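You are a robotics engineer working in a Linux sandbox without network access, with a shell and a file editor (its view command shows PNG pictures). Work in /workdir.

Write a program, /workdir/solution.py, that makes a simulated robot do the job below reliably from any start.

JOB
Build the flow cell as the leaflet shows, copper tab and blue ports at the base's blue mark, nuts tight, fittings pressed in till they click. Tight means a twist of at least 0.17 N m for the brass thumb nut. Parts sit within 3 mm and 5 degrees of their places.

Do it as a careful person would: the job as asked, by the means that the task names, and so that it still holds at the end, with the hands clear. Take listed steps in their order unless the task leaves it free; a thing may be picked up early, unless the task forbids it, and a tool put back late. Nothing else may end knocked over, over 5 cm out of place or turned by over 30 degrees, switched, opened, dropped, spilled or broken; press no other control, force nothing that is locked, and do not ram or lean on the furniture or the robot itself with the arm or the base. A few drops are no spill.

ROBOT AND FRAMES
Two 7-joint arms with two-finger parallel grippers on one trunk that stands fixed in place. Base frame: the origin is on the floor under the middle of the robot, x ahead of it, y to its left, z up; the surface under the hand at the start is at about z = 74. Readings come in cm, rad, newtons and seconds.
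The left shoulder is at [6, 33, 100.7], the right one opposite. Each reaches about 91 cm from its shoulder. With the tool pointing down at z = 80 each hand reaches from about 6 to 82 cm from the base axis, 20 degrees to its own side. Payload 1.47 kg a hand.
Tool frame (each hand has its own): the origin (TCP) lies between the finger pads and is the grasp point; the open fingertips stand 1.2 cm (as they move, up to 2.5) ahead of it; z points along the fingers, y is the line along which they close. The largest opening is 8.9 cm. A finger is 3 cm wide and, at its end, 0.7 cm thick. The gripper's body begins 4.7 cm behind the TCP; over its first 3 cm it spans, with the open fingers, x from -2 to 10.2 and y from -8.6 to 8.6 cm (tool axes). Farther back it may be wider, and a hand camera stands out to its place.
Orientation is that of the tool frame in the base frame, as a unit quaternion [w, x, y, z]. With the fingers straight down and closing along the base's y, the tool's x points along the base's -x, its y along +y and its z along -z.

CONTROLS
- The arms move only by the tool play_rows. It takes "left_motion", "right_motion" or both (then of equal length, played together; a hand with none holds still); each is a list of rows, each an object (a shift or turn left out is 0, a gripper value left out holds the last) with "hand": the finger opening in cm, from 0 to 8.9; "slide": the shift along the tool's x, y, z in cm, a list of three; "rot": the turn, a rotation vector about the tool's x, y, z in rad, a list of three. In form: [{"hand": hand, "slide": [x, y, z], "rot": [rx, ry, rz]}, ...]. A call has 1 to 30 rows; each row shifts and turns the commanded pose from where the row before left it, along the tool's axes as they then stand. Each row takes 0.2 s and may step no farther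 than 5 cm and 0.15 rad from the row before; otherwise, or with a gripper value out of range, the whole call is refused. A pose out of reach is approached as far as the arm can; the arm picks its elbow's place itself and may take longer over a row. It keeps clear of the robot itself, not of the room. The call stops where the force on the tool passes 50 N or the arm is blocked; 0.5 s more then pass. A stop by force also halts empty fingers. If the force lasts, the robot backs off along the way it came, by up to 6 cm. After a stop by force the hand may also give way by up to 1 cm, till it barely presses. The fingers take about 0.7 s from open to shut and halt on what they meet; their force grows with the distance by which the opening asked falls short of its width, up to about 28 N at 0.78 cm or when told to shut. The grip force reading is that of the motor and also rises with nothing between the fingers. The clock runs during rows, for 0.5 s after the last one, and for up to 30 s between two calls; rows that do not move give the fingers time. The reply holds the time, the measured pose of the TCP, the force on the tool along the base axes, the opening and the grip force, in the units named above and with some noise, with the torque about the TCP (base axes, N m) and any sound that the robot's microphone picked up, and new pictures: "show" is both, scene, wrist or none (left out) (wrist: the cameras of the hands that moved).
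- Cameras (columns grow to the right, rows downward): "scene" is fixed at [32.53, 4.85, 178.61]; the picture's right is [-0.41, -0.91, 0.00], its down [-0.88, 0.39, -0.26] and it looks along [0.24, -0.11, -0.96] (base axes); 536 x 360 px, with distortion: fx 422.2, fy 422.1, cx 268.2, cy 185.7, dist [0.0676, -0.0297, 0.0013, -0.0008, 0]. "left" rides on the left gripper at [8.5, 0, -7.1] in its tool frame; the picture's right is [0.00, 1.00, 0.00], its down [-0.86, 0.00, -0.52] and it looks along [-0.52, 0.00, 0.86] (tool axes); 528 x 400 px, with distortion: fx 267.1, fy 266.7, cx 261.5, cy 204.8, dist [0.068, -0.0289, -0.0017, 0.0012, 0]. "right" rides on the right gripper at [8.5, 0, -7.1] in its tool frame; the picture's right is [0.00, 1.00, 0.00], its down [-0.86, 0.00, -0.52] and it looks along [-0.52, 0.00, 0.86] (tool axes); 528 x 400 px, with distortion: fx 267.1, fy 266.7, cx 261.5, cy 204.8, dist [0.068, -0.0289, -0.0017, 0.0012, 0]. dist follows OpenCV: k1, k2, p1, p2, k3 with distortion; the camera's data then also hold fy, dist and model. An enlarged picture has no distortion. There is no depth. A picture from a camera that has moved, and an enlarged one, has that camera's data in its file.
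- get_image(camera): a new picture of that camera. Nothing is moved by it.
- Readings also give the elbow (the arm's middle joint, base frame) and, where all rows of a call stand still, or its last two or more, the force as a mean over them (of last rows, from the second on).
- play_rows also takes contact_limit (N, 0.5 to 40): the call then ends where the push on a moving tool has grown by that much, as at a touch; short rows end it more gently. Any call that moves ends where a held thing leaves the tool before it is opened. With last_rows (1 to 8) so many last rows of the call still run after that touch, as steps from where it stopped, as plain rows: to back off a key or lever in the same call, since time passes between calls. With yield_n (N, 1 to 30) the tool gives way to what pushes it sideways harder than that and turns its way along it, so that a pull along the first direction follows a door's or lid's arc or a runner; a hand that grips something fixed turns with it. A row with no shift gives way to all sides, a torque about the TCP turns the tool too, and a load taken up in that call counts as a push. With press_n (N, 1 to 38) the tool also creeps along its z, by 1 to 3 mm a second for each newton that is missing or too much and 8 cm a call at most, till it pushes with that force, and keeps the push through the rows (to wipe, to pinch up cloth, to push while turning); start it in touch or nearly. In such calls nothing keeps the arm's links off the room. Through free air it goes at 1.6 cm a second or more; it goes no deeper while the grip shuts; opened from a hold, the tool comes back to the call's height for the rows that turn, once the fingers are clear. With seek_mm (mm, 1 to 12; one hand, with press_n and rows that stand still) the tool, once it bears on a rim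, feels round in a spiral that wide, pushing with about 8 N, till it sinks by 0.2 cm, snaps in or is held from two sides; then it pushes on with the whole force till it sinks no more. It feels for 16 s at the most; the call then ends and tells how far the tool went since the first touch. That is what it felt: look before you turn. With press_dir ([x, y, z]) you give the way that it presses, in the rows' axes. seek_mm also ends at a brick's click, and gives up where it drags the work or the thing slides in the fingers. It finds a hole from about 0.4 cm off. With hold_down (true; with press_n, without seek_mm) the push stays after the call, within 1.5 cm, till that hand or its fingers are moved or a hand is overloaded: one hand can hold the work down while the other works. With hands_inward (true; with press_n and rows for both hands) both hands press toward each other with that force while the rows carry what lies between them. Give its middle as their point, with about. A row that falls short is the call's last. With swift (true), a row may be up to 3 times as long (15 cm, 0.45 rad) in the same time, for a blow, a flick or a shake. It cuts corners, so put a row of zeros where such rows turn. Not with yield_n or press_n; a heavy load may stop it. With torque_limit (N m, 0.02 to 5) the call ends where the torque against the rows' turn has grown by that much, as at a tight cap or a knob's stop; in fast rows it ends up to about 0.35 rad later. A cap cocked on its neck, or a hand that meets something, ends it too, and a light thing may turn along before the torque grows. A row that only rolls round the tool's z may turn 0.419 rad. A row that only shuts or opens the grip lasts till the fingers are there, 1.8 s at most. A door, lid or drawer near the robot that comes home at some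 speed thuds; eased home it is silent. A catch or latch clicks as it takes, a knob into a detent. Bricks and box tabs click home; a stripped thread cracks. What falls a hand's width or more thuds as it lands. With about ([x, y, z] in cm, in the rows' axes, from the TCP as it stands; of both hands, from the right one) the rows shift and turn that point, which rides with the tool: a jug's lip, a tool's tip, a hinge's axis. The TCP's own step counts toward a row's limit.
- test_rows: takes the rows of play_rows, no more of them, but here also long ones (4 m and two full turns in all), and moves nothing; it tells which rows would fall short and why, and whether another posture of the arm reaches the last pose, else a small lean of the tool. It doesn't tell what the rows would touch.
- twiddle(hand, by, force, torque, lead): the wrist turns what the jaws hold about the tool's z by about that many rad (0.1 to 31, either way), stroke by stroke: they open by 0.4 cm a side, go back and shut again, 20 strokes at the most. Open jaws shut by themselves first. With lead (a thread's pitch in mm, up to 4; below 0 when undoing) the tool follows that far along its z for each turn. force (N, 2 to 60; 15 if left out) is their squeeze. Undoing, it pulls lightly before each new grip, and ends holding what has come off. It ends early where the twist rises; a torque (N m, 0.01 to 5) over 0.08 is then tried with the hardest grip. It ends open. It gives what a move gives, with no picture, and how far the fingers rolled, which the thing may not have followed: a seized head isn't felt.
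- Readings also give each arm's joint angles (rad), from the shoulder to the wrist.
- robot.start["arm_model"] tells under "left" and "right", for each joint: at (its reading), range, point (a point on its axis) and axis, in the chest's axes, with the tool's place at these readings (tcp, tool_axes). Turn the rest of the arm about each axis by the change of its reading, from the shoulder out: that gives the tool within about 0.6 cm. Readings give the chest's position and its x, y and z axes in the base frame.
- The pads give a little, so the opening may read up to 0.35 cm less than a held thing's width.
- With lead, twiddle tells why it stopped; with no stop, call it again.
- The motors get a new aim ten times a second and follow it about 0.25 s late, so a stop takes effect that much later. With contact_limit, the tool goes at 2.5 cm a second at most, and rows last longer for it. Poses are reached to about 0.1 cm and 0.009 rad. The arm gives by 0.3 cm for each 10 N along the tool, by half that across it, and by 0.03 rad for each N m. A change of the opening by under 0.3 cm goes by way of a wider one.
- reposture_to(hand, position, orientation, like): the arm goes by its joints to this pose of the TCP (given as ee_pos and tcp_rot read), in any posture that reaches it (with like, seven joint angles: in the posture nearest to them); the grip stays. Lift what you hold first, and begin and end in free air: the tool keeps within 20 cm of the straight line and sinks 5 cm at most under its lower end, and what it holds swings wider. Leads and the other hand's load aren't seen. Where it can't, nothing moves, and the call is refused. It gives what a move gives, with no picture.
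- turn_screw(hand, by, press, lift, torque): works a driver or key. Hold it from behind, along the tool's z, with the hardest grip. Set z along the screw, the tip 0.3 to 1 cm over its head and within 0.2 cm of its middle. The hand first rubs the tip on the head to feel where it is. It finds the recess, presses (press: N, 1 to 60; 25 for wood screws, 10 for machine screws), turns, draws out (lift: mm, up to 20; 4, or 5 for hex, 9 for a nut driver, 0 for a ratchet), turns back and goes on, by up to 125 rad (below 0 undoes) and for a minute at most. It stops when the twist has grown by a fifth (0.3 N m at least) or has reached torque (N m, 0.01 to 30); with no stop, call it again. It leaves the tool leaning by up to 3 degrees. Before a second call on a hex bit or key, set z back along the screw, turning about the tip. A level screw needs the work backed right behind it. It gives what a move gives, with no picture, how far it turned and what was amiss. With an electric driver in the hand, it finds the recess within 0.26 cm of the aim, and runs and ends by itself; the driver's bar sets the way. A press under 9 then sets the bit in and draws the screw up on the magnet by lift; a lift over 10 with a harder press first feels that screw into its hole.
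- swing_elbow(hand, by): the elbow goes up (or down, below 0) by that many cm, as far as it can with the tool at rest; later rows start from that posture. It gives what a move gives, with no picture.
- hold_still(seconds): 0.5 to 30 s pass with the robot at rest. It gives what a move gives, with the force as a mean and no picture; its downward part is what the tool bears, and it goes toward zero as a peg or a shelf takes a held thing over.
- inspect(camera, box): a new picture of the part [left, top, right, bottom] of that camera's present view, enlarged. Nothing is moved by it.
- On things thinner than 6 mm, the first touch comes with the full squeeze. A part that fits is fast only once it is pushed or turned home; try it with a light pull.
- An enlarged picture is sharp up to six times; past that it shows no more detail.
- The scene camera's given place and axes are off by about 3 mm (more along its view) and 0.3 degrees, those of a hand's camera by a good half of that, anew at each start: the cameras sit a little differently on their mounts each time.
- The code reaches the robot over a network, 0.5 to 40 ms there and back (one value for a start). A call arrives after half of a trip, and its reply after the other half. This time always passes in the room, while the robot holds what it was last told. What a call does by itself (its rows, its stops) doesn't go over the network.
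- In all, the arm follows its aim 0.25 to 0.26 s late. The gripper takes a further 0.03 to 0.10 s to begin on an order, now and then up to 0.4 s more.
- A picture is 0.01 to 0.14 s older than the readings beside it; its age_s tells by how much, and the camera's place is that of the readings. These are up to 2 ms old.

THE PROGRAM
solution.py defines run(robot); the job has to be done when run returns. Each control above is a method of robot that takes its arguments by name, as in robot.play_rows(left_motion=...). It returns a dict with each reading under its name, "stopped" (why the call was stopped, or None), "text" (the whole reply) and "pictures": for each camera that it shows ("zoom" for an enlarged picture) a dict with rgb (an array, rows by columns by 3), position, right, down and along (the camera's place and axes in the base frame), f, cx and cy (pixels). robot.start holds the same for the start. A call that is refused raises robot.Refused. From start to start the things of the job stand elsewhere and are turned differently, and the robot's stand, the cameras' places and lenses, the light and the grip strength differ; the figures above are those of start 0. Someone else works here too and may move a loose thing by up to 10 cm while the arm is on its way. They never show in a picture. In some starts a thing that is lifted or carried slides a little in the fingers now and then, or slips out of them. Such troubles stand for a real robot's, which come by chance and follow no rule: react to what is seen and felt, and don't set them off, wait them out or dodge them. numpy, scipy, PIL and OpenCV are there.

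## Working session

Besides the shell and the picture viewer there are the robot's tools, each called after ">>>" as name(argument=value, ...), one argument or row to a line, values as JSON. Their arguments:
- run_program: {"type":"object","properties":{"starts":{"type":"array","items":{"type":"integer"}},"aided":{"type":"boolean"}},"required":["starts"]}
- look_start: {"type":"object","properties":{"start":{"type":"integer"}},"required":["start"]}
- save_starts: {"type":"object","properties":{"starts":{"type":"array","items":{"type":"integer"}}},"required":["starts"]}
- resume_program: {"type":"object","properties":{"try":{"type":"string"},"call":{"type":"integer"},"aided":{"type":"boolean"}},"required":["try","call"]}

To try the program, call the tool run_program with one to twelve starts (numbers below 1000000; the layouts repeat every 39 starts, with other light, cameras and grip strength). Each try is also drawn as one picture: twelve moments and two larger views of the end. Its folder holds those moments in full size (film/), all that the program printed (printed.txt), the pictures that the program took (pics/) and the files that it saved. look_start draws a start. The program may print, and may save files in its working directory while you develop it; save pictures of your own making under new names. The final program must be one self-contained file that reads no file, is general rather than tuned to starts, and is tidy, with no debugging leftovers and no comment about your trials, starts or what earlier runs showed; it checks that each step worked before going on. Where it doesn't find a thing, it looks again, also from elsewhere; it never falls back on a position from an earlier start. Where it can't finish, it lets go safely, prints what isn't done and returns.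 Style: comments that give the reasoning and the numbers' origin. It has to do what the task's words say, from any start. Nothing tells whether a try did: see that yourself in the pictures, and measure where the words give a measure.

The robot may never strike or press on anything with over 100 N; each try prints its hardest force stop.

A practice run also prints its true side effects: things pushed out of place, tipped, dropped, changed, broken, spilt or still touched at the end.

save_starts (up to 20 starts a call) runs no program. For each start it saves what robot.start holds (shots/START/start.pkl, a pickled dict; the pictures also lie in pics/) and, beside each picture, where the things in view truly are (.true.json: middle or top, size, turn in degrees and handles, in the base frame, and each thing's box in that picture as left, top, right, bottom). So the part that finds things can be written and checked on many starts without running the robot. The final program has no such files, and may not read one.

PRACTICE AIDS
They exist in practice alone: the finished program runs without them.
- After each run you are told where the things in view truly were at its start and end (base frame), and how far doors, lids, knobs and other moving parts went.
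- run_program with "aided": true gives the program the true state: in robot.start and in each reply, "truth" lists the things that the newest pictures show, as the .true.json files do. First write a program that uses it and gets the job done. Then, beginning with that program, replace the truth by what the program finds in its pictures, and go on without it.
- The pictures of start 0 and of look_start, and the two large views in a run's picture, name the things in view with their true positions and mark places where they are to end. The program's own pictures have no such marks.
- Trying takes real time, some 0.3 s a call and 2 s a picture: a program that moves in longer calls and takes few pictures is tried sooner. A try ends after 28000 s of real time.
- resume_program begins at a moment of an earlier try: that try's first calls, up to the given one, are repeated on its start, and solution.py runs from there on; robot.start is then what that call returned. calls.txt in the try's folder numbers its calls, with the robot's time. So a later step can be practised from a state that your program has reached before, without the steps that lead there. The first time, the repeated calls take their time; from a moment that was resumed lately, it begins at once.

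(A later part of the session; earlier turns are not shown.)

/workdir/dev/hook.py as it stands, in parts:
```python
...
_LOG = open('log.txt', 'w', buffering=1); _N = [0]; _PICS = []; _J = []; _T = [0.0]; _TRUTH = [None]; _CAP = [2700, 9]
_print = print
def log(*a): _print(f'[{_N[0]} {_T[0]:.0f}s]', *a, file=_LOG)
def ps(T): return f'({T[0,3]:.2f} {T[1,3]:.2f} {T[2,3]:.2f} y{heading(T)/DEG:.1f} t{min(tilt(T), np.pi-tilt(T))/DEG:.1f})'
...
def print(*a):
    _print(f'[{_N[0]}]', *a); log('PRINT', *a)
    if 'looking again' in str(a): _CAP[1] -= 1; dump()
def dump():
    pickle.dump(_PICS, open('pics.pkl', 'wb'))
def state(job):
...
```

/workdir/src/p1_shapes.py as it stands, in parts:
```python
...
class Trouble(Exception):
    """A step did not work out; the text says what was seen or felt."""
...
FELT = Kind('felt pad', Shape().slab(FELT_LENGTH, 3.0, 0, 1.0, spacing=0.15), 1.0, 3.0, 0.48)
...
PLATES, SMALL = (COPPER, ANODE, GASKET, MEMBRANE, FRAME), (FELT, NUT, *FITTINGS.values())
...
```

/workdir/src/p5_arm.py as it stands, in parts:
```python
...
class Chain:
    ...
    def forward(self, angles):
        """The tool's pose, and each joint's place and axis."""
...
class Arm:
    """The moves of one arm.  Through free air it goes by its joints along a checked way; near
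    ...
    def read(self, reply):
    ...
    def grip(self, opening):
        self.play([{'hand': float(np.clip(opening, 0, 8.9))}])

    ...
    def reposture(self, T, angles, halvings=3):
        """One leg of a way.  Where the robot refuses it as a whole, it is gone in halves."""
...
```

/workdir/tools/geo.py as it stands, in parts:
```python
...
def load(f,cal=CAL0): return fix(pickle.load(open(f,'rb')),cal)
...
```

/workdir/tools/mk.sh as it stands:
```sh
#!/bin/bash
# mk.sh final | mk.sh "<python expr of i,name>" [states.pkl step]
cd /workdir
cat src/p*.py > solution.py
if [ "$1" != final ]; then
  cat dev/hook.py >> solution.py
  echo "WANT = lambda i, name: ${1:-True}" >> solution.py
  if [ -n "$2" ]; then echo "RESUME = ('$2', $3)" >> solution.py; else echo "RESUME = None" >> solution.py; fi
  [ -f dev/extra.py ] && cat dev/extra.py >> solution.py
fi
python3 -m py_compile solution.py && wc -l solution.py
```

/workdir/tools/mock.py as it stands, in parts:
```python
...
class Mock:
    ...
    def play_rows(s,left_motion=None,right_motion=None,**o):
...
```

```bash
cd /workdir; cat src/p8*.py; cat tools/mock.py tools/smoke.py
```

```text
# ---------------------------------------------------------------------------------------------
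# The leaflet's steps
# ---------------------------------------------------------------------------------------------

HOVER = 84.2   # a part's foot, when it is measured over the cell: clear of rods and fittings
PITCH = 0.1    # of the M6 rods' thread
TORQUE = 0.22  # N m; 0.17 is asked for, and the wrist reads torques to about 0.03
# How far a nut turns from the start of its thread until it meets the end plate.
ALL_THE_WAY = (NUT_START - CELL_TOP) / PITCH * 2 * np.pi


class Job(Bench):
    def __init__(self, robot):
        super().__init__(robot)
        self.turned, self.tight = {}, False  # how far each nut has been turned; whether all are tight

    def draw_base_near(self):
        """Nuts are turned with the fingers straight down.  If a rod stands too far out for that,
        the base is drawn nearer, as little as will do."""
        arm, planner = self.right, Planner(self.things())
        goal = nearer_place(self.base, arm, [*self.room.values(), *self.slots], self.loose)
        top = max([3.0] + [part.T[2, 3] + part.kind.height for part in self.built.values()])
        handle = self.part(LID) if LID in self.built else Thing(PIN_PAIR, self.base @ pose(z=top, yaw=np.pi / 2))
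        opening = opening_for(handle.kind.width) + 0.3
        grasp = min(usual_grasps(handle, FETCH), key=lambda g: g.cost + planner.rate(arm, g.T, opening)[0])
        hold = inverse(grasp.T) @ self.base
        self.come_over(arm, grasp.T, opening)
        arm.grip(opening)
        self.measure_cell(self.look_at(arm, self.cell()[0]))
        self.come_down(arm, self.base @ inverse(hold))
        arm.pinch(grasp.width, handle.kind.name)
        arm.slide(goal @ inverse(hold), pace=0.2, give=25)
        self.base = pose(*(arm.T @ hold)[:2, 3], TABLE, heading(arm.T @ hold))
        arm.release()
        self.measure_cell(self.look_at(arm, self.cell()[0]))

    # ----- putting a part in -----

    def aim(self, spot):
        """Holds the load over its spot in the cell, measures both in one picture, and returns the
        tool pose that seats it."""
        arm, kind = self.right, self.right.load.kind
        spot = inverse(self.base) @ self.carry_over(arm, kind.alike(self.base @ spot))
        arm.slide(at_height(self.base @ spot, HOVER) @ inverse(arm.load.T))
        views = self.look_at(arm, self.cell()[0], arm.held())
        slid = self.measure_load(views, arm)
        self.measure_cell(views)
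        put = self.base @ spot @ inverse(arm.load.T)
        if kind in FITTINGS.values():  # the ports are in the end plate, wherever its play has left it
            lid = self.part(LID)
            put = self.measure(views, lid, level_spread(0.07, 0.01)).T @ inverse(lid.T) @ put
        gap = hand_gap(put, opening_for(arm.span, letting_go=True), blocks_of(self.things()))
        if gap < GRAZE or slid and kind in SMALL:
            raise Trouble(f'the {kind.name} has slid in the fingers')
        return put

    def lower(self, put, entry):
        """Lowers the load until it bears, slowly from where it may first touch (entry: how far
        over its seat that is).  Returns how far short of the seat it came to rest."""
        arm, start = self.right, raised(put, entry + 0.3)
        arm.slide(at_height(put, arm.T[2, 3]), pace=0.3)
        if not arm.slide(start, pace=0.5, guard=5):
            for _ in range(2):
                if apart(arm.T, start) > 0.07:
                    arm.slide(start)
            # The tapers of pins and holes take up what is left of the error, if the arm gives way.
            if not arm.sink(put[2, 3] + max(entry - 0.7, -0.35), 0.1) and entry > 0.35:
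                arm.sink(put[2, 3] - 0.35, 0.2)
        return arm.T[2, 3] - put[2, 3]

    def settle(self, put):
        """A part that has stopped on a taper goes on once the arm has given way."""
        arm = self.right
        for _ in range(3):
            before = arm.T[2, 3]
            arm.sink(put[2, 3] - 0.35, 0.1)
            if arm.T[2, 3] > before - 0.08:
                break
        return arm.T[2, 3] - put[2, 3]

    def build_in(self, index, seat):
        """Takes a part and brings it to its spot in the cell; seat does the last centimetres
        and tells whether that worked."""
        arm, (kind, spot) = self.right, PARTS[index]
        self.take(kind, kind.alike(self.base @ spot))
        for attempt in range(4):
            if seat(self.aim(spot), attempt):
                self.built[index] = Thing(kind, spot)
                arm.release()
                return
            arm.slide(raised(arm.T, 1), pace=0.3)
            arm.rise(TRAVEL - 3)
        raise Trouble(f'the {kind.name} does not go into its place')

    def check_part(self, index):
        """Looks whether a part has stayed in its place."""
        views = self.look_at(self.right, self.cell()[0], self.part(index))
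        self.measure_cell(views)
        if self.measure(views, self.part(index), [0.06, 0.06, 0.2, 0, 0, 0.01]).score < 0.3:
            raise Trouble(f'the {self.built.pop(index).kind.name} is not in its place')

    # ----- the stack -----

    def stack(self, index):
        arm, (kind, foot) = self.right, LAYERS[index]
        entry = {FELT: 0.6, END_PLATE: ROD_TOP - foot}.get(kind, PIN_TOP - foot)

        def seat(put, attempt):
            # Fingertips that reach round a thin plate come to rest on the layer below it.
            allowed = 0.15 + overhang(raised(put, -foot), kind.width)
            if self.lower(put, entry) > allowed and self.settle(put) > allowed and attempt:
                arm.press(6, seek_mm=2)
                arm.sink(put[2, 3] - 0.35, 0.2)
            return -0.25 < arm.T[2, 3] - put[2, 3] < allowed

        for thing, T in itertools.product(self.loose, kind.alike(self.base @ pose(z=foot))):
            if thing.kind is kind and np.abs(difference(T, thing.T) * [1, 1, 1, 3, 3, 3]).max() < 0.18:
                self.loose.remove(thing)  # it has slipped from the fingers right into its place
                self.built[index] = Thing(kind, pose(z=foot))
                return
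        self.build_in(index, seat)
        self.check_part(index)

    # ----- the nuts -----

    def turn_nut(self, index, by):
        """Turns a nut by that much at most, and tells whether it got tight."""
        arm, planner, nut, opening = self.right, Planner(self.things()), self.part(index), 3.6
        grasp = min(usual_grasps(nut, [0]), key=lambda g: planner.rate(arm, g.T, opening, GRAZE)[0])
        self.come_over(arm, grasp.T, opening)
        arm.grip(opening)
        self.measure_cell(self.look_at(arm, self.cell()[0], nut))
        self.come_down(arm, self.part(index).T @ inverse(grasp.hold))
        nut = self.built.pop(index)  # it counts as there again once the fingers have felt it
        arm.pinch(NUT.width, NUT.name)
        self.built[index] = nut
        arm.call('twiddle', hand='right', by=float(by), lead=10 * PITCH, torque=TORQUE)
        self.turned[index] += float(re.search(r'rolled: (\S+)', arm.text)[1])
        nut.T = at_height(nut.T, max(CELL_TOP, NUT_START - self.turned[index] / (2 * np.pi) * PITCH))
        stalled = re.search(r'too hard.* about (\S+) N m', arm.text)
        tight = 'torque asked' in arm.text or bool(stalled) and float(stalled[1]) >= 0.2
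        arm.span = 0.0  # twiddle ends open
        arm.slide(raised(arm.T, 2.5), pace=0.5)
        arm.rise()
        if tight and self.turned[index] < ALL_THE_WAY - 2 * np.pi:
            raise Trouble('a nut turns hard before it is down')
        if self.turned[index] > ALL_THE_WAY + 8 * np.pi:
            del self.built[index]
            raise Trouble('a nut spins without taking the thread')
        return tight

    def turn_left(self, index):
        """The rods stand outside the stack, so a nut that pressed before the others are on would
        tip the end plate up over their threads.  Each is first run down to 0.13 cm over it."""
        return ALL_THE_WAY - 0.13 / PITCH * 2 * np.pi - self.turned[index]

    def screw_on(self, index):
        def seat(put, attempt):
            if self.lower(put, ROD_TOP - NUT_START) > 0.1 and self.settle(put) > 0.25 and attempt:
                self.right.press(6, seek_mm=2)
                self.settle(put)
            return abs(self.right.T[2, 3] - put[2, 3]) < 0.25

        if index not in self.built:
            self.turned[index], self.tight = 0.0, False
            self.build_in(index, seat)
        self.turn_nut(index, self.turn_left(index))

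    def tighten(self):
        """Tightens crosswise.  Each nut relieves the others, so it goes round until none yields."""
        firm = 0
        for index in itertools.islice(itertools.cycle(NUTS), 24):
            before = self.turned[index]
            tight = self.turn_nut(index, 31)
            firm = 0 if not tight else firm + 1 if self.turned[index] - before < 0.3 else 1
            if firm == len(NUTS):
                self.tight = True
                return
        raise Trouble('the nuts do not get tight')

    # ----- the fittings -----

    def press_in(self, index):
        arm = self.right

        def seat(put, attempt):
            def latched():
                return arm.sounds[before:][-1:] in (['snap'], ['click'])

            before = len(arm.sounds)
            if self.lower(put, BODY[0]) > 0.1 and not latched():
                self.settle(put)
            for force in (6, 10, 16):
                if not latched():
                    on_rim = arm.T[2, 3] - put[2, 3] > 0.6 and force > 6
                    arm.press(force, **({'seek_mm': 2} if on_rim else {}))
            return latched()

        self.build_in(index, seat)
        self.check_part(index)

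    def press_home(self):
        """A fitting that is knocked pops out of its catch, by too little to be seen; so after a pop
        each one is pressed down with the shut fingertips."""
        arm, heard = self.right, len(self.right.sounds)
        for index in PLUGS:
            def over(turn):
                return self.part(index).T @ pose(z=PARTS[index][0].height + finger_tip(0) + 0.8) @ tool(turn)

            planner = Planner(self.things())
            turn = min(np.arange(8) * 45 * DEG, key=lambda turn: planner.rate(arm, over(turn), 0.0)[0])
            self.come_over(arm, over(turn), 0.0)
            self.measure_cell(self.look_at(arm, self.cell()[0]))
            arm.grip(0.0)
            self.come_down(arm, over(turn))
            if not arm.sink(over(turn)[2, 3] - 1.3, 0.1, guard=4, give=10):
                raise Trouble(f'a {self.built.pop(index).kind.name} is not in its port')
            arm.press(16)
            arm.rise()
        del arm.sounds[:heard]

    # ----- the whole -----

    def to_do(self):
        """The steps that are left, in the leaflet's order."""
        if self.base is not None and not self.tight and rod_reach(self.base, self.right) > UPRIGHT_REACH + 0.6:
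            yield 'bring the base within reach', self.draw_base_near
        for index, (kind, _) in enumerate(PARTS):
            if index == PLUGS[0] and not self.tight:
                yield 'tighten the nuts', self.tighten
            if index not in self.built or index in NUTS and self.turn_left(index) > 3:
                action = self.screw_on if index in NUTS else self.press_in if index in PLUGS else self.stack
                yield f'part {index + 1} ({kind.name})', functools.partial(action, index)
        if 'pop' in self.right.sounds:
            yield 'press the fittings home', self.press_home

    def work(self):
        """After a mishap it gets clear, looks at everything anew and goes on from there, until one
        step has taken ten tries."""
        tries, name, in_doubt = collections.Counter(), 'survey', True
        while any(self.to_do()) and tries[name] < 10:
            try:
                if in_doubt:
                    self.get_clear()
                    self.survey()
                name, action = next(self.to_do())
                action()
                in_doubt = False
            except Trouble as trouble:
                print(f'{trouble}; looking again')
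                in_doubt = True
            tries[name] += 1


def run(robot):
    job = Job(robot)
    job.work()
    try:
        job.get_clear()
        job.park(job.right)
    except Trouble as trouble:
        print(trouble)
    left = [name for name, _ in job.to_do()]
    print('Not done: ' + '; '.join(left) if left else 'The cell is built.')
exec(open('/workdir/tools/dry.py').read().split("if __name__")[0])
import traceback
class Mock:
    class Refused(Exception): pass
    def __init__(s,st):
        s.start=st; s.r=dict(st); s.ch={h:Chain(st,h) for h in ('left','right')}; s.T={}; s.warn=[]; s.n=0
        for h in s.ch:
            w,x,y,z=st[h+'_tcp_rot']; T=pose(*st[h+'_ee_pos']); T[:3,:3]=Rotation.from_quat([x,y,z,w]).as_matrix(); s.T[h]=T
    def out(s,h,text=''):
        T=s.T[h]; x,y,z,w=Rotation.from_matrix(T[:3,:3]).as_quat(); s.n+=1
        s.r.update({h+'_ee_pos':T[:3,3].tolist(),h+'_tcp_rot':[w,x,y,z],h+'_wrist_force':[0,0,0],'stopped':None,'text':text}); return dict(s.r)
    def reposture_to(s,hand,position,orientation,like):
        w,x,y,z=orientation; T=pose(*position); T[:3,:3]=Rotation.from_quat([x,y,z,w]).as_matrix(); s.T[hand]=T; s.r[hand+'_joint angles']=like; return s.out(hand)
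    def play_rows(s,left_motion=None,right_motion=None,**o):
        h='left' if left_motion else 'right'; rows=left_motion or right_motion; assert len(rows)<=30
        for r in rows:
            assert np.linalg.norm(r.get('slide',0))<5 and np.linalg.norm(r.get('rot',0))<0.15
            s.T[h]=s.T[h]@step(r.get('slide',(0,0,0)),r.get('rot',(0,0,0)))
            if 'hand' in r: s.r[h+'_width']=r['hand']+0.8*(r['hand']<s.r[h+'_width']-1 and s.T[h][2,3]<85.5)
        q=np.array(s.r[h+'_joint angles'],float)
        for _ in range(20):
            S,P,A=s.ch[h].forward(q); miss=np.r_[s.T[h][:3,3]-S[:3,3],30*cv2.Rodrigues(s.T[h][:3,:3]@S[:3,:3].T)[0][:,0]]
            J=np.r_[np.cross(A,S[:3,3]-P).T,30*A.T]; d=J.T@np.linalg.solve(J@J.T+2*np.eye(6),miss); q+=d*min(1,0.2/(np.abs(d).max()+1e-9))
        if np.linalg.norm(miss)>0.3 or q[3]<0.55 or abs(q[6])>3.0: s.warn.append(f'IK {h} {s.T[h][:3,3].round()} {q.round(1)}')
        s.r[h+'_joint angles']=q.tolist()
        return s.out(h,'heard: snap' if 'press_n' in o else '')
    def twiddle(s,**k): s.tight=True; return s.out('right','fingers rolled: 0.1\n'+'rose to the torque asked for'*bool(k['by']==31))
    def hold_still(s,**k): return s.out('right')
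def mock(i):
    ref,_=setup(i); st=ref.right.robot.start; rob=Mock(st); job=Job(rob); rob.tight=False
    job.right.picture=job.left.picture=lambda box: None
    def survey():
        job.surveys+=1; job.room={WALL:ref.room[WALL]}; n=len(job.overview(job.right,STATIONS)); job.room[LEAFLET]=ref.room[LEAFLET]
        n+=10*len(job.overview(job.left,[(63,20,24)]))
        if job.surveys==1: job.base,job.room,job.slots,job.loose=ref.base,ref.room,ref.slots,ref.loose
        else: job.room=ref.room
        if n!=16: rob.warn.append(f'views {n}')
        job.in_doubt=False
    job.survey=survey
    job.look_at=lambda *a: None
    def measure(f,t,sp,arm=None):
        if t.kind is NUT and rob.tight: rob.tight=False; return Thing(NUT,at_height(t.T,TABLE+CELL_TOP),0.9)
        return Thing(t.kind,t.T,0.9)
    job.measure=measure
    def lower(put,entry): job.right.slide(put); return 0
    job.lower=lower; job.settle=lambda put: 0
    for name,act in job.steps():
        if job.in_doubt: job.survey()
        try: act()
        except Trouble as e: rob.warn.append(f'{name}: {e}'); break
    job.get_clear(); job.park(job.right)
    return rob
if __name__=='__main__':
    for i in map(int,sys.argv[1:]):
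        t=time.time()
        try: r=mock(i); print(i,'%.0fs'%(time.time()-t),r.n,r.warn[:4],flush=True)
        except Exception: print(i,traceback.format_exc()[-500:])
# runs the built solution.py against the kinematic mock with recorded pictures; only shows crashes
exec(open('/workdir/tools/mock.py').read().split("def mock(i)")[0])
import runpy,os,shutil
os.makedirs('/tmp/smoke',exist_ok=True); os.chdir('/tmp/smoke')
st=pickle.load(open('/workdir/shots/0/start.pkl','rb')); st.setdefault('stopped',None); st.setdefault('text','')
P=pickle.load(open('/workdir/runs/021_start0/pics.pkl','rb'))
class M(Mock):
    k=0
    def inspect(s,camera,box):
        p=dict(P[s.k]); s.k+=1; p['rgb']=cv2.imdecode(p['rgb'],1)
        if s.k>int(sys.argv[1]): raise RuntimeError('smoke test ends here')
        return dict(s.out(camera),pictures={'zoom':p})
runpy.run_path('/workdir/solution.py')['run'](M(st))
```

```bash
cd /workdir; tools/mk.sh "True" && time python3 tools/smoke.py 19 2>&1 | tail -20; tail -40 /tmp/smoke/log.txt | cut -c1-220; cat tools/dry.py
```

```text
2295 solution.py
[46] the copper cathode does not sit in the fingers as it should; looking again
~~~~~~~~~~~^^^^^
  File "/workdir/tools/smoke.py", line 11, in inspect
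    if s.k>int(sys.argv[1]): raise RuntimeError('smoke test ends here')
                             ^^^^^^^^^^^^^^^^^^^^^^^^^^^^^^^^^^^^^^^^^^
RuntimeError: smoke test ends here

[63] sim 0 s, real 33 s, cpu 48 s
[54 0s]     play r 6  [36.00332512334804, -39.996176252126915, 78.78884869920103] w 6.0 F [0, 0, 0] q3 -0.0 q7 -0.2 
[55 0s]     play r 8  [36.00332512334804, -39.996176252126915, 90.0] w 6.0 F [0, 0, 0] q3 -0.0 q7 -0.2 
[55 0s]   SETDOWN (36.00 -40.00 74.00 y0.0 t0.0) fallen
[56 0s]     play r 1  [36.00332512334804, -39.996176252126915, 90.0] w 8.9 F [0, 0, 0] q3 -0.0 q7 -0.2 
[57 0s]     repo r 0  [41.01156980717389, -35.17961034016972, 108.9419647499762] w 8.9 F [0, 0, 0] q3 0.0 q7 -0.5 
[59 0s]     repo r 0  [57.01156980717389, -33.17961034016972, 108.9419647499762] w 8.9 F [0, 0, 0] q3 0.0 q7 -0.4 
[61 0s]     repo r 0  [70.41683133187756, -33.668136973818044, 108.05656578459323] w 8.9 F [0, 0, 0] q3 0.0 q7 -0.5 
[63 0s]     repo r 0  [66.09353034275775, 3.2141910894335206, 108.23283858854056] w 8.9 F [0, 0, 0] q3 0.0 q7 0.2 
[63 0s] Traceback (most recent call last):
  File "/workdir/solution.py", line 2291, in run
    try: _run(spy)
         ~~~~^^^^^
  File "/workdir/solution.py", line 2177, in run
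    job.work()
    ~~~~~~~~^^
  File "/workdir/solution.py", line 2282, in work
    _work(job)
    ~~~~~^^^^^
  File "/workdir/solution.py", line 2165, in work
    self.survey()
    ~~~~~~~~~~~^^
  File "/workdir/solution.py", line 1775, in survey
    views = self.overview(arm, STATIONS)
  File "/workdir/solution.py", line 1615, in overview
    views.append(arm.picture([99, 0, 429, 250]))  # the part that the fingers leave free
                 ~~~~~~~~~~~^^^^^^^^^^^^^^^^^^^
  File "/workdir/solution.py", line 2217, in new
    try: r = old(self, *a, **k)
             ~~~^^^^^^^^^^^^^^^
  File "/workdir/solution.py", line 1327, in picture
    reply = self.robot.inspect(camera=self.name, box=[int(edge) for edge in box])
  File "/workdir/solution.py", line 2199, in f
    try: r = getattr(s.r, name)(**k)
             ~~~~~~~~~~~~~~~~~~^^^^^
  File "/workdir/tools/smoke.py", line 11, in inspect
    if s.k>int(sys.argv[1]): raise RuntimeError('smoke test ends here')
                             ^^^^^^^^^^^^^^^^^^^^^^^^^^^^^^^^^^^^^^^^^^
RuntimeError: smoke test ends here

[63 0s] PRINT sim 0 s, real 33 s, cpu 48 s
exec(open('/workdir/tools/off.py').read())
class R:
    Refused=Exception
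    def __init__(s,st): s.start=st
K = {k.name: k for k in (BASE, END_PLATE, HOLDER, LEAFLET, NUT, FELT, WALL, SLOT, APPARATUS, *PLATES, *FITTINGS.values())}
def setup(i):
    st=pickle.load(open(f'/workdir/shots/{i}/start.pkl','rb')); st.setdefault('stopped',None); st.setdefault('text','')
    job=Job(R(st)); kn=[Thing(K[n],T,s) for n,T,s in pickle.load(open(f'/workdir/data/known{i}.pkl','rb'))]
    wanted=job.wanted()
    for t in sorted(kn,key=lambda t:-t.score):
        if t.kind is BASE: job.base=t.T
        elif t.kind in (WALL,LEAFLET,HOLDER): job.room[t.kind]=t
        elif t.kind in wanted: wanted.remove(t.kind); job.loose.append(t)
    _,tr=survey_views(i); b=[t for t in tr if t['name']=='cell base'][0]
    yaw=[v for k,v in b.items() if 'turn' in k or 'yaw' in k][0]
    if abs(wrap(heading(job.base)-yaw*DEG))>1: job.base=job.base@pose(yaw=np.pi)
    job.slots=[Thing(SLOT,at_height(t.T,TABLE)) for t in job.loose if t.kind in PLATES]
    fl=max(job.slots,key=lambda s:s.T[0,3]+s.T[1,3]); job.room[APPARATUS]=Thing(APPARATUS,pose(fl.T[0,3]-2.5+5.15,job.room[WALL].T[1,3]+78.2+3.4,TABLE))
    return job,wanted
def restore(job, st):
    K = {k.name: k for k in (BASE, END_PLATE, HOLDER, LEAFLET, NUT, FELT, WALL, SLOT, APPARATUS, *PLATES, *FITTINGS.values())}
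    def f(L):
        out = [Thing(K[x[0]], x[1], x[2]) for x in L]
        for t, x in zip(out, L): t.fallen = len(x) > 3 and x[3]
        return out
    job.room = {t.kind: t for t in f(st['room'])}; job.slots = f(st['slots']); job.loose = f(st['loose']); job.built = dict(zip(st.get('keys', range(30)), f(st['built'])))
    job.base, job.grey, job.right.mount, job.surveys = st['base'], st['grey'], st['mount'], 1
    job.turned = st.get('turned', {i: 38.0 for i in job.built}); job.tight = st.get('tight', len(job.built) > 15)
def at_step(run,stp,robot=R,file='states'):
    s=int(run.split('start')[1]); f=f'/workdir/shots/{s}/start.pkl'
    st=pickle.load(open(f if os.path.exists(f) else '/workdir/shots/0/start.pkl','rb')); st.setdefault('stopped',None); st.setdefault('text','')
    job=Job(robot(st)); S=pickle.load(open(f'/workdir/runs/{run}/{file}.pkl','rb'))[stp]; restore(job,S)
    job.right.chain.__dict__.update(S['chains'][0]); job.left.chain.__dict__.update(S['chains'][1]); job.S=S; return job
def ps(T): return f'({T[0,3]:.2f} {T[1,3]:.2f} {T[2,3]:.2f} y{heading(T)/DEG:.1f} t{min(tilt(T), np.pi-tilt(T))/DEG:.1f})'
import os
ONLY=eval(os.environ.get('ONLY','None'))
def describe(job,kind,targets):
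    txt=''
    for _ in range(5):
        try: thing,arm,grasp,stop=job.choose(kind,targets)
        except Trouble as e:
            c=[t for t in job.loose if t.kind is kind]; txt+=' FAIL%s'%[t.T[:2,3].round().tolist() for t in c]
            if c: job.loose.remove(c[0])
            break
        job.loose.remove(thing); p=round((np.pi-tilt(grasp.T))/DEG)
        if stop is None:
            if p: txt+=f' p{p}'
            break
        T=Planner(job.things()).put(arm,kind,grasp.hold,grasp.width,stop); new=Thing(kind,T); new.fallen=thing.fallen
        if kind.period and tilt(T)>0.1: new.T=pose(*T[:2,3],TABLE,heading(T))
        job.loose.append(new)
        txt+=f' {arm.name[0].upper()}{p}'+(f'odd{grasp.width:.1f}' if grasp.margin<0 else '')+'>'+('rail' if T[2,3]>75.2 and kind in PLATES and tilt(T)<0.1 else 'half' if tilt(T)>0.1 else 'bench')
    return txt
def dry(job):
    out=[]
    if rod_reach(job.base,job.right)>UPRIGHT_REACH+0.6:
        g=nearer_place(job.base,job.right,[*job.room.values(),*job.slots],job.loose); out.append('nudge %.1f/%.0f>%.1f'%(apart(g,job.base),wrap(heading(g)-heading(job.base))/DEG,rod_reach(g,job.right))); job.base=g
    for n,(kind,spot) in enumerate(PARTS):
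        if n in job.built: continue
        if ONLY and n+1 not in ONLY:
            job.built[n]=Thing(kind,spot); c=[t for t in job.loose if t.kind is kind]; job.loose.remove(c[0]); continue
        txt=describe(job,kind,kind.alike(job.base@spot))
        if txt: out.append(f'{n+1}{kind.name[:4]}:'+txt)
        job.built[n]=Thing(kind,spot)
        if kind is NUT:
            pl=Planner(job.things())
            if min(pl.rate(job.right,g.T,3.6,GRAZE)[0] for g in usual_grasps(job.part(n),[0]))==np.inf: out.append(f'{n+1} NOTURN')
    return out
if __name__=='__main__':
    for i in sys.argv[1:]:
        t=time.time(); job,w=(at_step(i,0),[]) if 'start' in i else setup(int(i))
        try: o=dry(job)
        except Trouble as e: o=['TROUBLE',str(e)]
        print(i,'%.0fs'%(time.time()-t),[k.name for k in w] or '',' | '.join(o),flush=True)
real	0m34.318s
user	0m47.263s
sys	0m0.892s
```

```bash
cd /workdir; ls shots | tr '\n' ' '; python3 - <<'E'
import pickle
for i in range(20):
    try: st=pickle.load(open(f'shots/{i}/start.pkl','rb')); print(i, st['right_ee_pos'], st['left_ee_pos'])
    except Exception as e: print(i,e)
E
for r in runs/024*; do echo $r; grep -h "PRINT" $r/log.txt | cut -c1-150 | head -4; done; grep -B4 -A1 "left the tool" runs/02[1-4]*/log.txt | cut -c1-230 | head -70
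```

```text
0 1 10 11 12 13 14 15 16 17 18 19 2 3 4 5 6 7 8 9 0 [39.83, -23.57, 105.57] [42.7, 17.85, 107.19]
1 [34.72, -18.11, 99.76] [45.21, 9.96, 99.66]
2 [40.86, -21.73, 105.02] [36.61, 13.86, 109.37]
3 [39.15, -24.65, 104.98] [44.77, 11.68, 98.88]
4 [39.09, -24.77, 105.22] [44.49, 12.72, 104.26]
5 [42.54, -18.23, 102.54] [37.06, 12.63, 107.35]
6 [46.75, -20.31, 100.21] [43.98, 14.41, 102.91]
7 [40.86, -21.78, 102.77] [36.58, 13.98, 109.18]
8 [45.84, -21.61, 100.8] [44.6, 12.31, 102.15]
9 [40.2, -22.93, 99.98] [37.05, 12.67, 109.24]
10 [41.11, -21.23, 104.89] [43.36, 16.21, 103.83]
11 [44.88, -25.81, 101.74] [44.4, 12.97, 101.25]
12 [45.21, -32.51, 101.14] [38.74, 5.63, 106.99]
13 [44.5, -26.16, 99.98] [37.12, 12.46, 108.06]
14 [54.31, -22.14, 99.55] [42.87, 17.44, 101.87]
15 [42.76, -17.7, 100.16] [42.83, 17.49, 107.22]
16 [42.77, -37.71, 109.43] [38.64, 6.4, 108.47]
17 [48.07, -23.24, 99.01] [36.63, 13.86, 107.87]
18 [44.65, -29.31, 101.3] [45.18, 10.01, 98.86]
19 [41.51, -20.48, 102.04] [44.51, 12.73, 104.91]
runs/024_start0
[79 149s] PRINT the felt pad has slid in the fingers; looking again
[337 570s] PRINT the thumb nut has slid in the fingers; looking again
[414 792s] PRINT the base is not where it was; looking again
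[466 885s] PRINT the thumb nut has slid in the fingers; looking again
runs/024_start1
[78 153s] PRINT the felt pad cannot be put down as it is held; looking again
[721 1920s] PRINT The cell is built.
[721 1920s] PRINT sim 1920 s, real 3616 s, cpu 212 s
runs/024_start11
[719 1873s] PRINT The cell is built.
[719 1873s] PRINT sim 1873 s, real 3537 s, cpu 171 s
runs/024_start12
[61 120s] PRINT the gasket is no longer in the right hand; looking again
[141 266s] PRINT the gasket is no longer in the right hand; looking again
[230 427s] PRINT there is no room to grasp the gasket; looking again
[243 442s] PRINT there is no room to grasp the gasket; looking again
runs/024_start15
[55 117s] PRINT the fingers closed to 4.24 cm on the copper cathode; looking again
[497 1128s] PRINT the nut is not on its rod; looking again
[551 1259s] PRINT the thumb nut does not go into its place; looking again
[622 1423s] PRINT the thumb nut does not go into its place; looking again
runs/024_start16
[364 862s] PRINT the thumb nut is no longer in the right hand; looking again
[423 948s] PRINT the thumb nut does not go into its place; looking again
[489 1048s] PRINT the thumb nut does not go into its place; looking again
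[552 1144s] PRINT the thumb nut does not go into its place; looking again
runs/024_start18
[20 24s] PRINT the apparatus was not found; looking again
[633 1658s] PRINT the blue fitting has slid in the fingers; looking again
[695 1772s] PRINT The cell is built.
[695 1772s] PRINT sim 1772 s, real 3359 s, cpu 173 s
runs/024_start19
[253 440s] PRINT the titanium anode is no longer in the left hand; looking again
[404 973s] PRINT the nut is not on its rod; looking again
[459 1106s] PRINT the thumb nut does not go into its place; looking again
[521 1259s] PRINT the thumb nut does not go into its place; looking again
runs/024_start5
[402 909s] PRINT the thumb nut has slid in the fingers; looking again
[686 1763s] PRINT The cell is built.
[686 1763s] PRINT sim 1763 s, real 3193 s, cpu 168 s
runs/024_start6
[31 47s] PRINT the base is out of reach and there is no room to draw it nearer; looking again
[44 90s] PRINT the base is out of reach and there is no room to draw it nearer; looking again
[173 365s] PRINT the gasket is no longer in the right hand; looking again
[242 495s] PRINT there is no room to grasp the gasket; looking again
runs/024_start8
[437 1091s] PRINT the nut turns hard before it is down; looking again
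[656 1705s] PRINT The cell is built.
[656 1705s] PRINT sim 1705 s, real 3264 s, cpu 149 s
runs/024_start9
[275 477s] PRINT there is no room to grasp the titanium anode; looking again
[288 492s] PRINT there is no room to grasp the titanium anode; looking again
[301 533s] PRINT there is no room to grasp the titanium anode; looking again
[316 580s] PRINT there is no room to grasp the titanium anode; looking again
runs/024_start12/log.txt-[59 117s]   measure gasket (62.19 -20.98 84.30 y89.0 t0.3) d [-0.12 -0.08 -0.03 -0.06  0.21 -0.22] score 0.84
runs/024_start12/log.txt-[59 117s]   measure gasket (62.18 -21.02 84.26 y89.0 t0.4) d [-0.16 -0.08 -0.07 -0.05  0.54 -0.2 ] score 0.85
runs/024_start12/log.txt-[59 117s]   measure base (62.13 -20.81 74.00 y-90.8 t0.0) d [-0.05  0.04  0.    0.    0.    0.21] score 0.68
runs/024_start12/log.txt-[60 118s]     play r 1  [62.06, -20.74, 86.11] w 4.99 F [0.1, -0.2, -0.4] q3 0.0 q7 -1.3
runs/024_start12/log.txt:[61 120s]     play r 7 {'contact_limit': 5} [62.11, -20.72, 84.45] w 4.09 F [-0.4, -0.7, 0.5] q3 0.0 q7 -1.3 stopped in row 5 (right hand): the held thing left the tool; the commanded pose is now the measu
runs/024_start12/log.txt-[61 120s] PRINT the gasket is no longer in the right hand; looking again
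--
runs/024_start12/log.txt-[137 259s]     play r 6  [56.9, 10.49, 80.93] w 6.31 F [-1.1, -0.5, 0.2] q3 0.0 q7 0.5
runs/024_start12/log.txt-[138 261s]     play r 10 {'contact_limit': 5} [56.95, 10.52, 77.43] w 6.31 F [0.8, 0.4, 0.5] q3 0.0 q7 0.5
runs/024_start12/log.txt-[139 262s]     play r 1  [56.96, 10.51, 77.43] w 5.02 F [-0.5, 0.4, 0.1] q3 0.0 q7 0.5
runs/024_start12/log.txt-[140 264s]     play r 5  [56.94, 10.46, 78.64] w 5.02 F [0.4, 0.4, -0.9] q3 0.0 q7 0.5
runs/024_start12/log.txt:[141 266s]     play r 8  [56.95, 10.59, 89.92] w 4.24 F [-0.5, -1.2, -0.9] q3 0.0 q7 0.5 heard: thud stopped in row 8 (right hand): the held thing left the tool; the commanded pose is now the measured one
runs/024_start12/log.txt-[141 266s] PRINT the gasket is no longer in the right hand; looking again
--
runs/024_start16/log.txt-[360 855s]     play r 7  [60.18, -34.89, 80.34] w 3.78 F [-0.1, 0.2, 0.1] q3 -0.0 q7 -0.0
runs/024_start16/log.txt-[361 857s]     play r 11 {'contact_limit': 5} [60.19, -34.99, 76.83] w 3.78 F [-0.7, -0.1, 0.0] q3 -0.0 q7 -0.0
runs/024_start16/log.txt-[362 859s]     play r 1  [60.17, -34.99, 76.81] w 2.45 F [0.2, -0.6, 0.1] q3 -0.0 q7 -0.0
runs/024_start16/log.txt-[363 860s]     play r 5  [60.16, -34.99, 78.05] w 2.45 F [0.5, 0.3, -0.4] q3 -0.0 q7 -0.0
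runs/024_start16/log.txt:[364 862s]     play r 8  [60.33, -34.91, 88.14] w 1.7 F [-0.8, 0.1, 1.4] q3 -0.0 q7 -0.0 stopped in row 8 (right hand): the held thing left the tool; the commanded pose is now the measured one
runs/024_start16/log.txt-[364 862s] PRINT the thumb nut is no longer in the right hand; looking again
--
runs/024_start16/log.txt-[616 1247s]     play r 6  [74.19, -50.42, 80.47] w 3.77 F [0.8, 0.3, 0.9] q3 -0.5 q7 0.1
runs/024_start16/log.txt-[617 1250s]     play r 10 {'contact_limit': 5} [74.1, -50.48, 76.88] w 3.77 F [-0.4, 0.0, -0.4] q3 -0.5 q7 0.1
runs/024_start16/log.txt-[618 1251s]     play r 1  [74.07, -50.59, 76.91] w 2.47 F [0.5, -0.4, -0.1] q3 -0.5 q7 0.0
runs/024_start16/log.txt-[619 1253s]     play r 4  [74.06, -50.55, 78.13] w 2.51 F [-0.1, -0.7, 0.8] q3 -0.5 q7 0.1
runs/024_start16/log.txt:[620 1254s]     play r 8  [74.07, -50.54, 80.86] w 1.68 F [-1.1, 0.6, -0.2] q3 -0.5 q7 0.1 stopped in row 4 (right hand): the held thing left the tool; the commanded pose is now the measured one
runs/024_start16/log.txt-[620 1254s] PRINT the thumb nut is no longer in the right hand; looking again
--
runs/024_start19/log.txt-[249 432s]     play l 10 {'contact_limit': 5} [65.26, 19.88, 77.44] w 6.27 F [0.5, -1.0, 0.5] q3 0.0 q7 0.1
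runs/024_start19/log.txt-[250 433s]     play l 1  [65.31, 19.85, 77.49] w 5.01 F [-0.7, 0.5, -0.1] q3 0.0 q7 0.1
runs/024_start19/log.txt-[251 435s]     play l 4  [65.32, 19.85, 78.61] w 5.01 F [-0.8, 0.0, -0.3] q3 0.0 q7 0.1
runs/024_start19/log.txt-[252 437s]     play l 8  [65.29, 19.84, 89.97] w 5.01 F [-0.2, -0.3, -1.1] q3 0.0 q7 0.1
runs/024_start19/log.txt:[253 440s]     repo l 0  [61.22, 16.74, 90.22] w 4.21 F [0.5, -0.7, 0.7] q3 0.0 q7 -1.1 heard: thud stopped (left hand): the held thing left the tool; the commanded pose is now the measured one
runs/024_start19/log.txt-[253 440s] PRINT the titanium anode is no longer in the left hand; looking again
```

```bash
cd /workdir; cat > dev/inject.py <<'E'

# ---- practice only: opens the fingers at a random moment of a carry, to exercise the recovery ----
_IDS = {39.83: 0, 34.72: 1, 39.15: 3, 39.09: 4, 42.54: 5, 46.75: 6, 45.84: 8, 40.2: 9, 41.11: 10, 44.88: 11, 45.21: 12, 44.5: 13, 54.31: 14, 42.76: 15, 42.77: 16, 48.07: 17, 44.65: 18, 41.51: 19}
_INJ = dict(load=None, left=None, rng=None, last=None, id=None)
_call = Arm.call
def call(arm, control, **k):
    I = _INJ
    if I['rng'] is None:
        x, _, z = arm.robot.start['right_ee_pos']; I['id'] = _IDS.get(x, 2 if z > 104 else 7); I['rng'] = np.random.default_rng(SEED * 100 + I['id'])
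    rng = I['rng']
    if arm.load is not None and arm.load is not I['load']:
        I['load'] = arm.load; key = (arm.load.kind, len(_J[0].built))
        I['left'] = int(rng.integers(1, 7)) if key != I['last'] and rng.random() < CHANCE(I['id'], arm.load.kind) else None
    if arm.load is not None and I['left'] is not None:
        I['left'] -= 1
        if I['left'] < 0 and arm.T[2, 3] > 77.5 and 'press_n' not in k and control != 'twiddle':
            I['left'] = None; I['last'] = (arm.load.kind, len(_J[0].built)); key = arm.name + '_motion'
            if control == 'play_rows':
                rows = [dict(r) for r in k[key][:rng.integers(1, len(k[key]) + 1)]]
            else:
                q = arm.angles + rng.uniform(0.15, 0.85) * (np.array(k['like']) - arm.angles); T = arm.chain.forward(q)[0]; goal = np.array(k['position'])
                arm.reposture(T, q); d = (goal - arm.T[:3, 3]) * [1, 1, 0]; d = d / max(3, np.linalg.norm(d) / 2.0)
                rows = [{'slide': (d @ arm.T[:3, :3]).tolist()} for _ in range(3)]
            rows[max(0, len(rows) - 3)]['hand'] = arm.span + 0.6
            log('INJECT', arm.load.kind.name, control, arm.T[:3, 3])
            arm.robot.play_rows(**{key: rows + [{}]}); arm.grip(arm.span - 0.8)
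            raise Trouble('injected, but still held')
    _call(arm, control, **k)
Arm.call = call
E
cat > dev/extra.py <<'E'
SEED = 1
def CHANCE(i, kind):
    if i in (2, 3, 4, 7): return 0.4 if not kind.colour else 0.0
    if i in (5, 8, 10, 11): return 0.0 if kind in PLATES or kind is FELT else 0.55
    return 0.0
_CAP[:] = [3300, 14]
E
cat dev/inject.py >> dev/extra.py
python3 - <<'E'
import re
s=open('/workdir/dev/hook.py').read()
s=s.replace("""    if 'looking again' in str(a): _CAP[1] -= 1; dump()""","""    if 'looking again' in str(a):
        _CAP[1] -= 1; dump(); _SAME.append(len(_J[0].built))
        if _SAME[-5:] == _SAME[-1:] * 5: _CAP[1] = -1""").replace("_print = print\n","_print = print; _SAME = []\n")
open('/workdir/dev/hook.py','w').write(s)
E
tools/mk.sh "True" && timeout 100 python3 tools/smoke.py 16 2>&1 | tail -3
```

```text
2332 solution.py
RuntimeError: smoke test ends here

[57] sim 0 s, real 33 s, cpu 48 s
```

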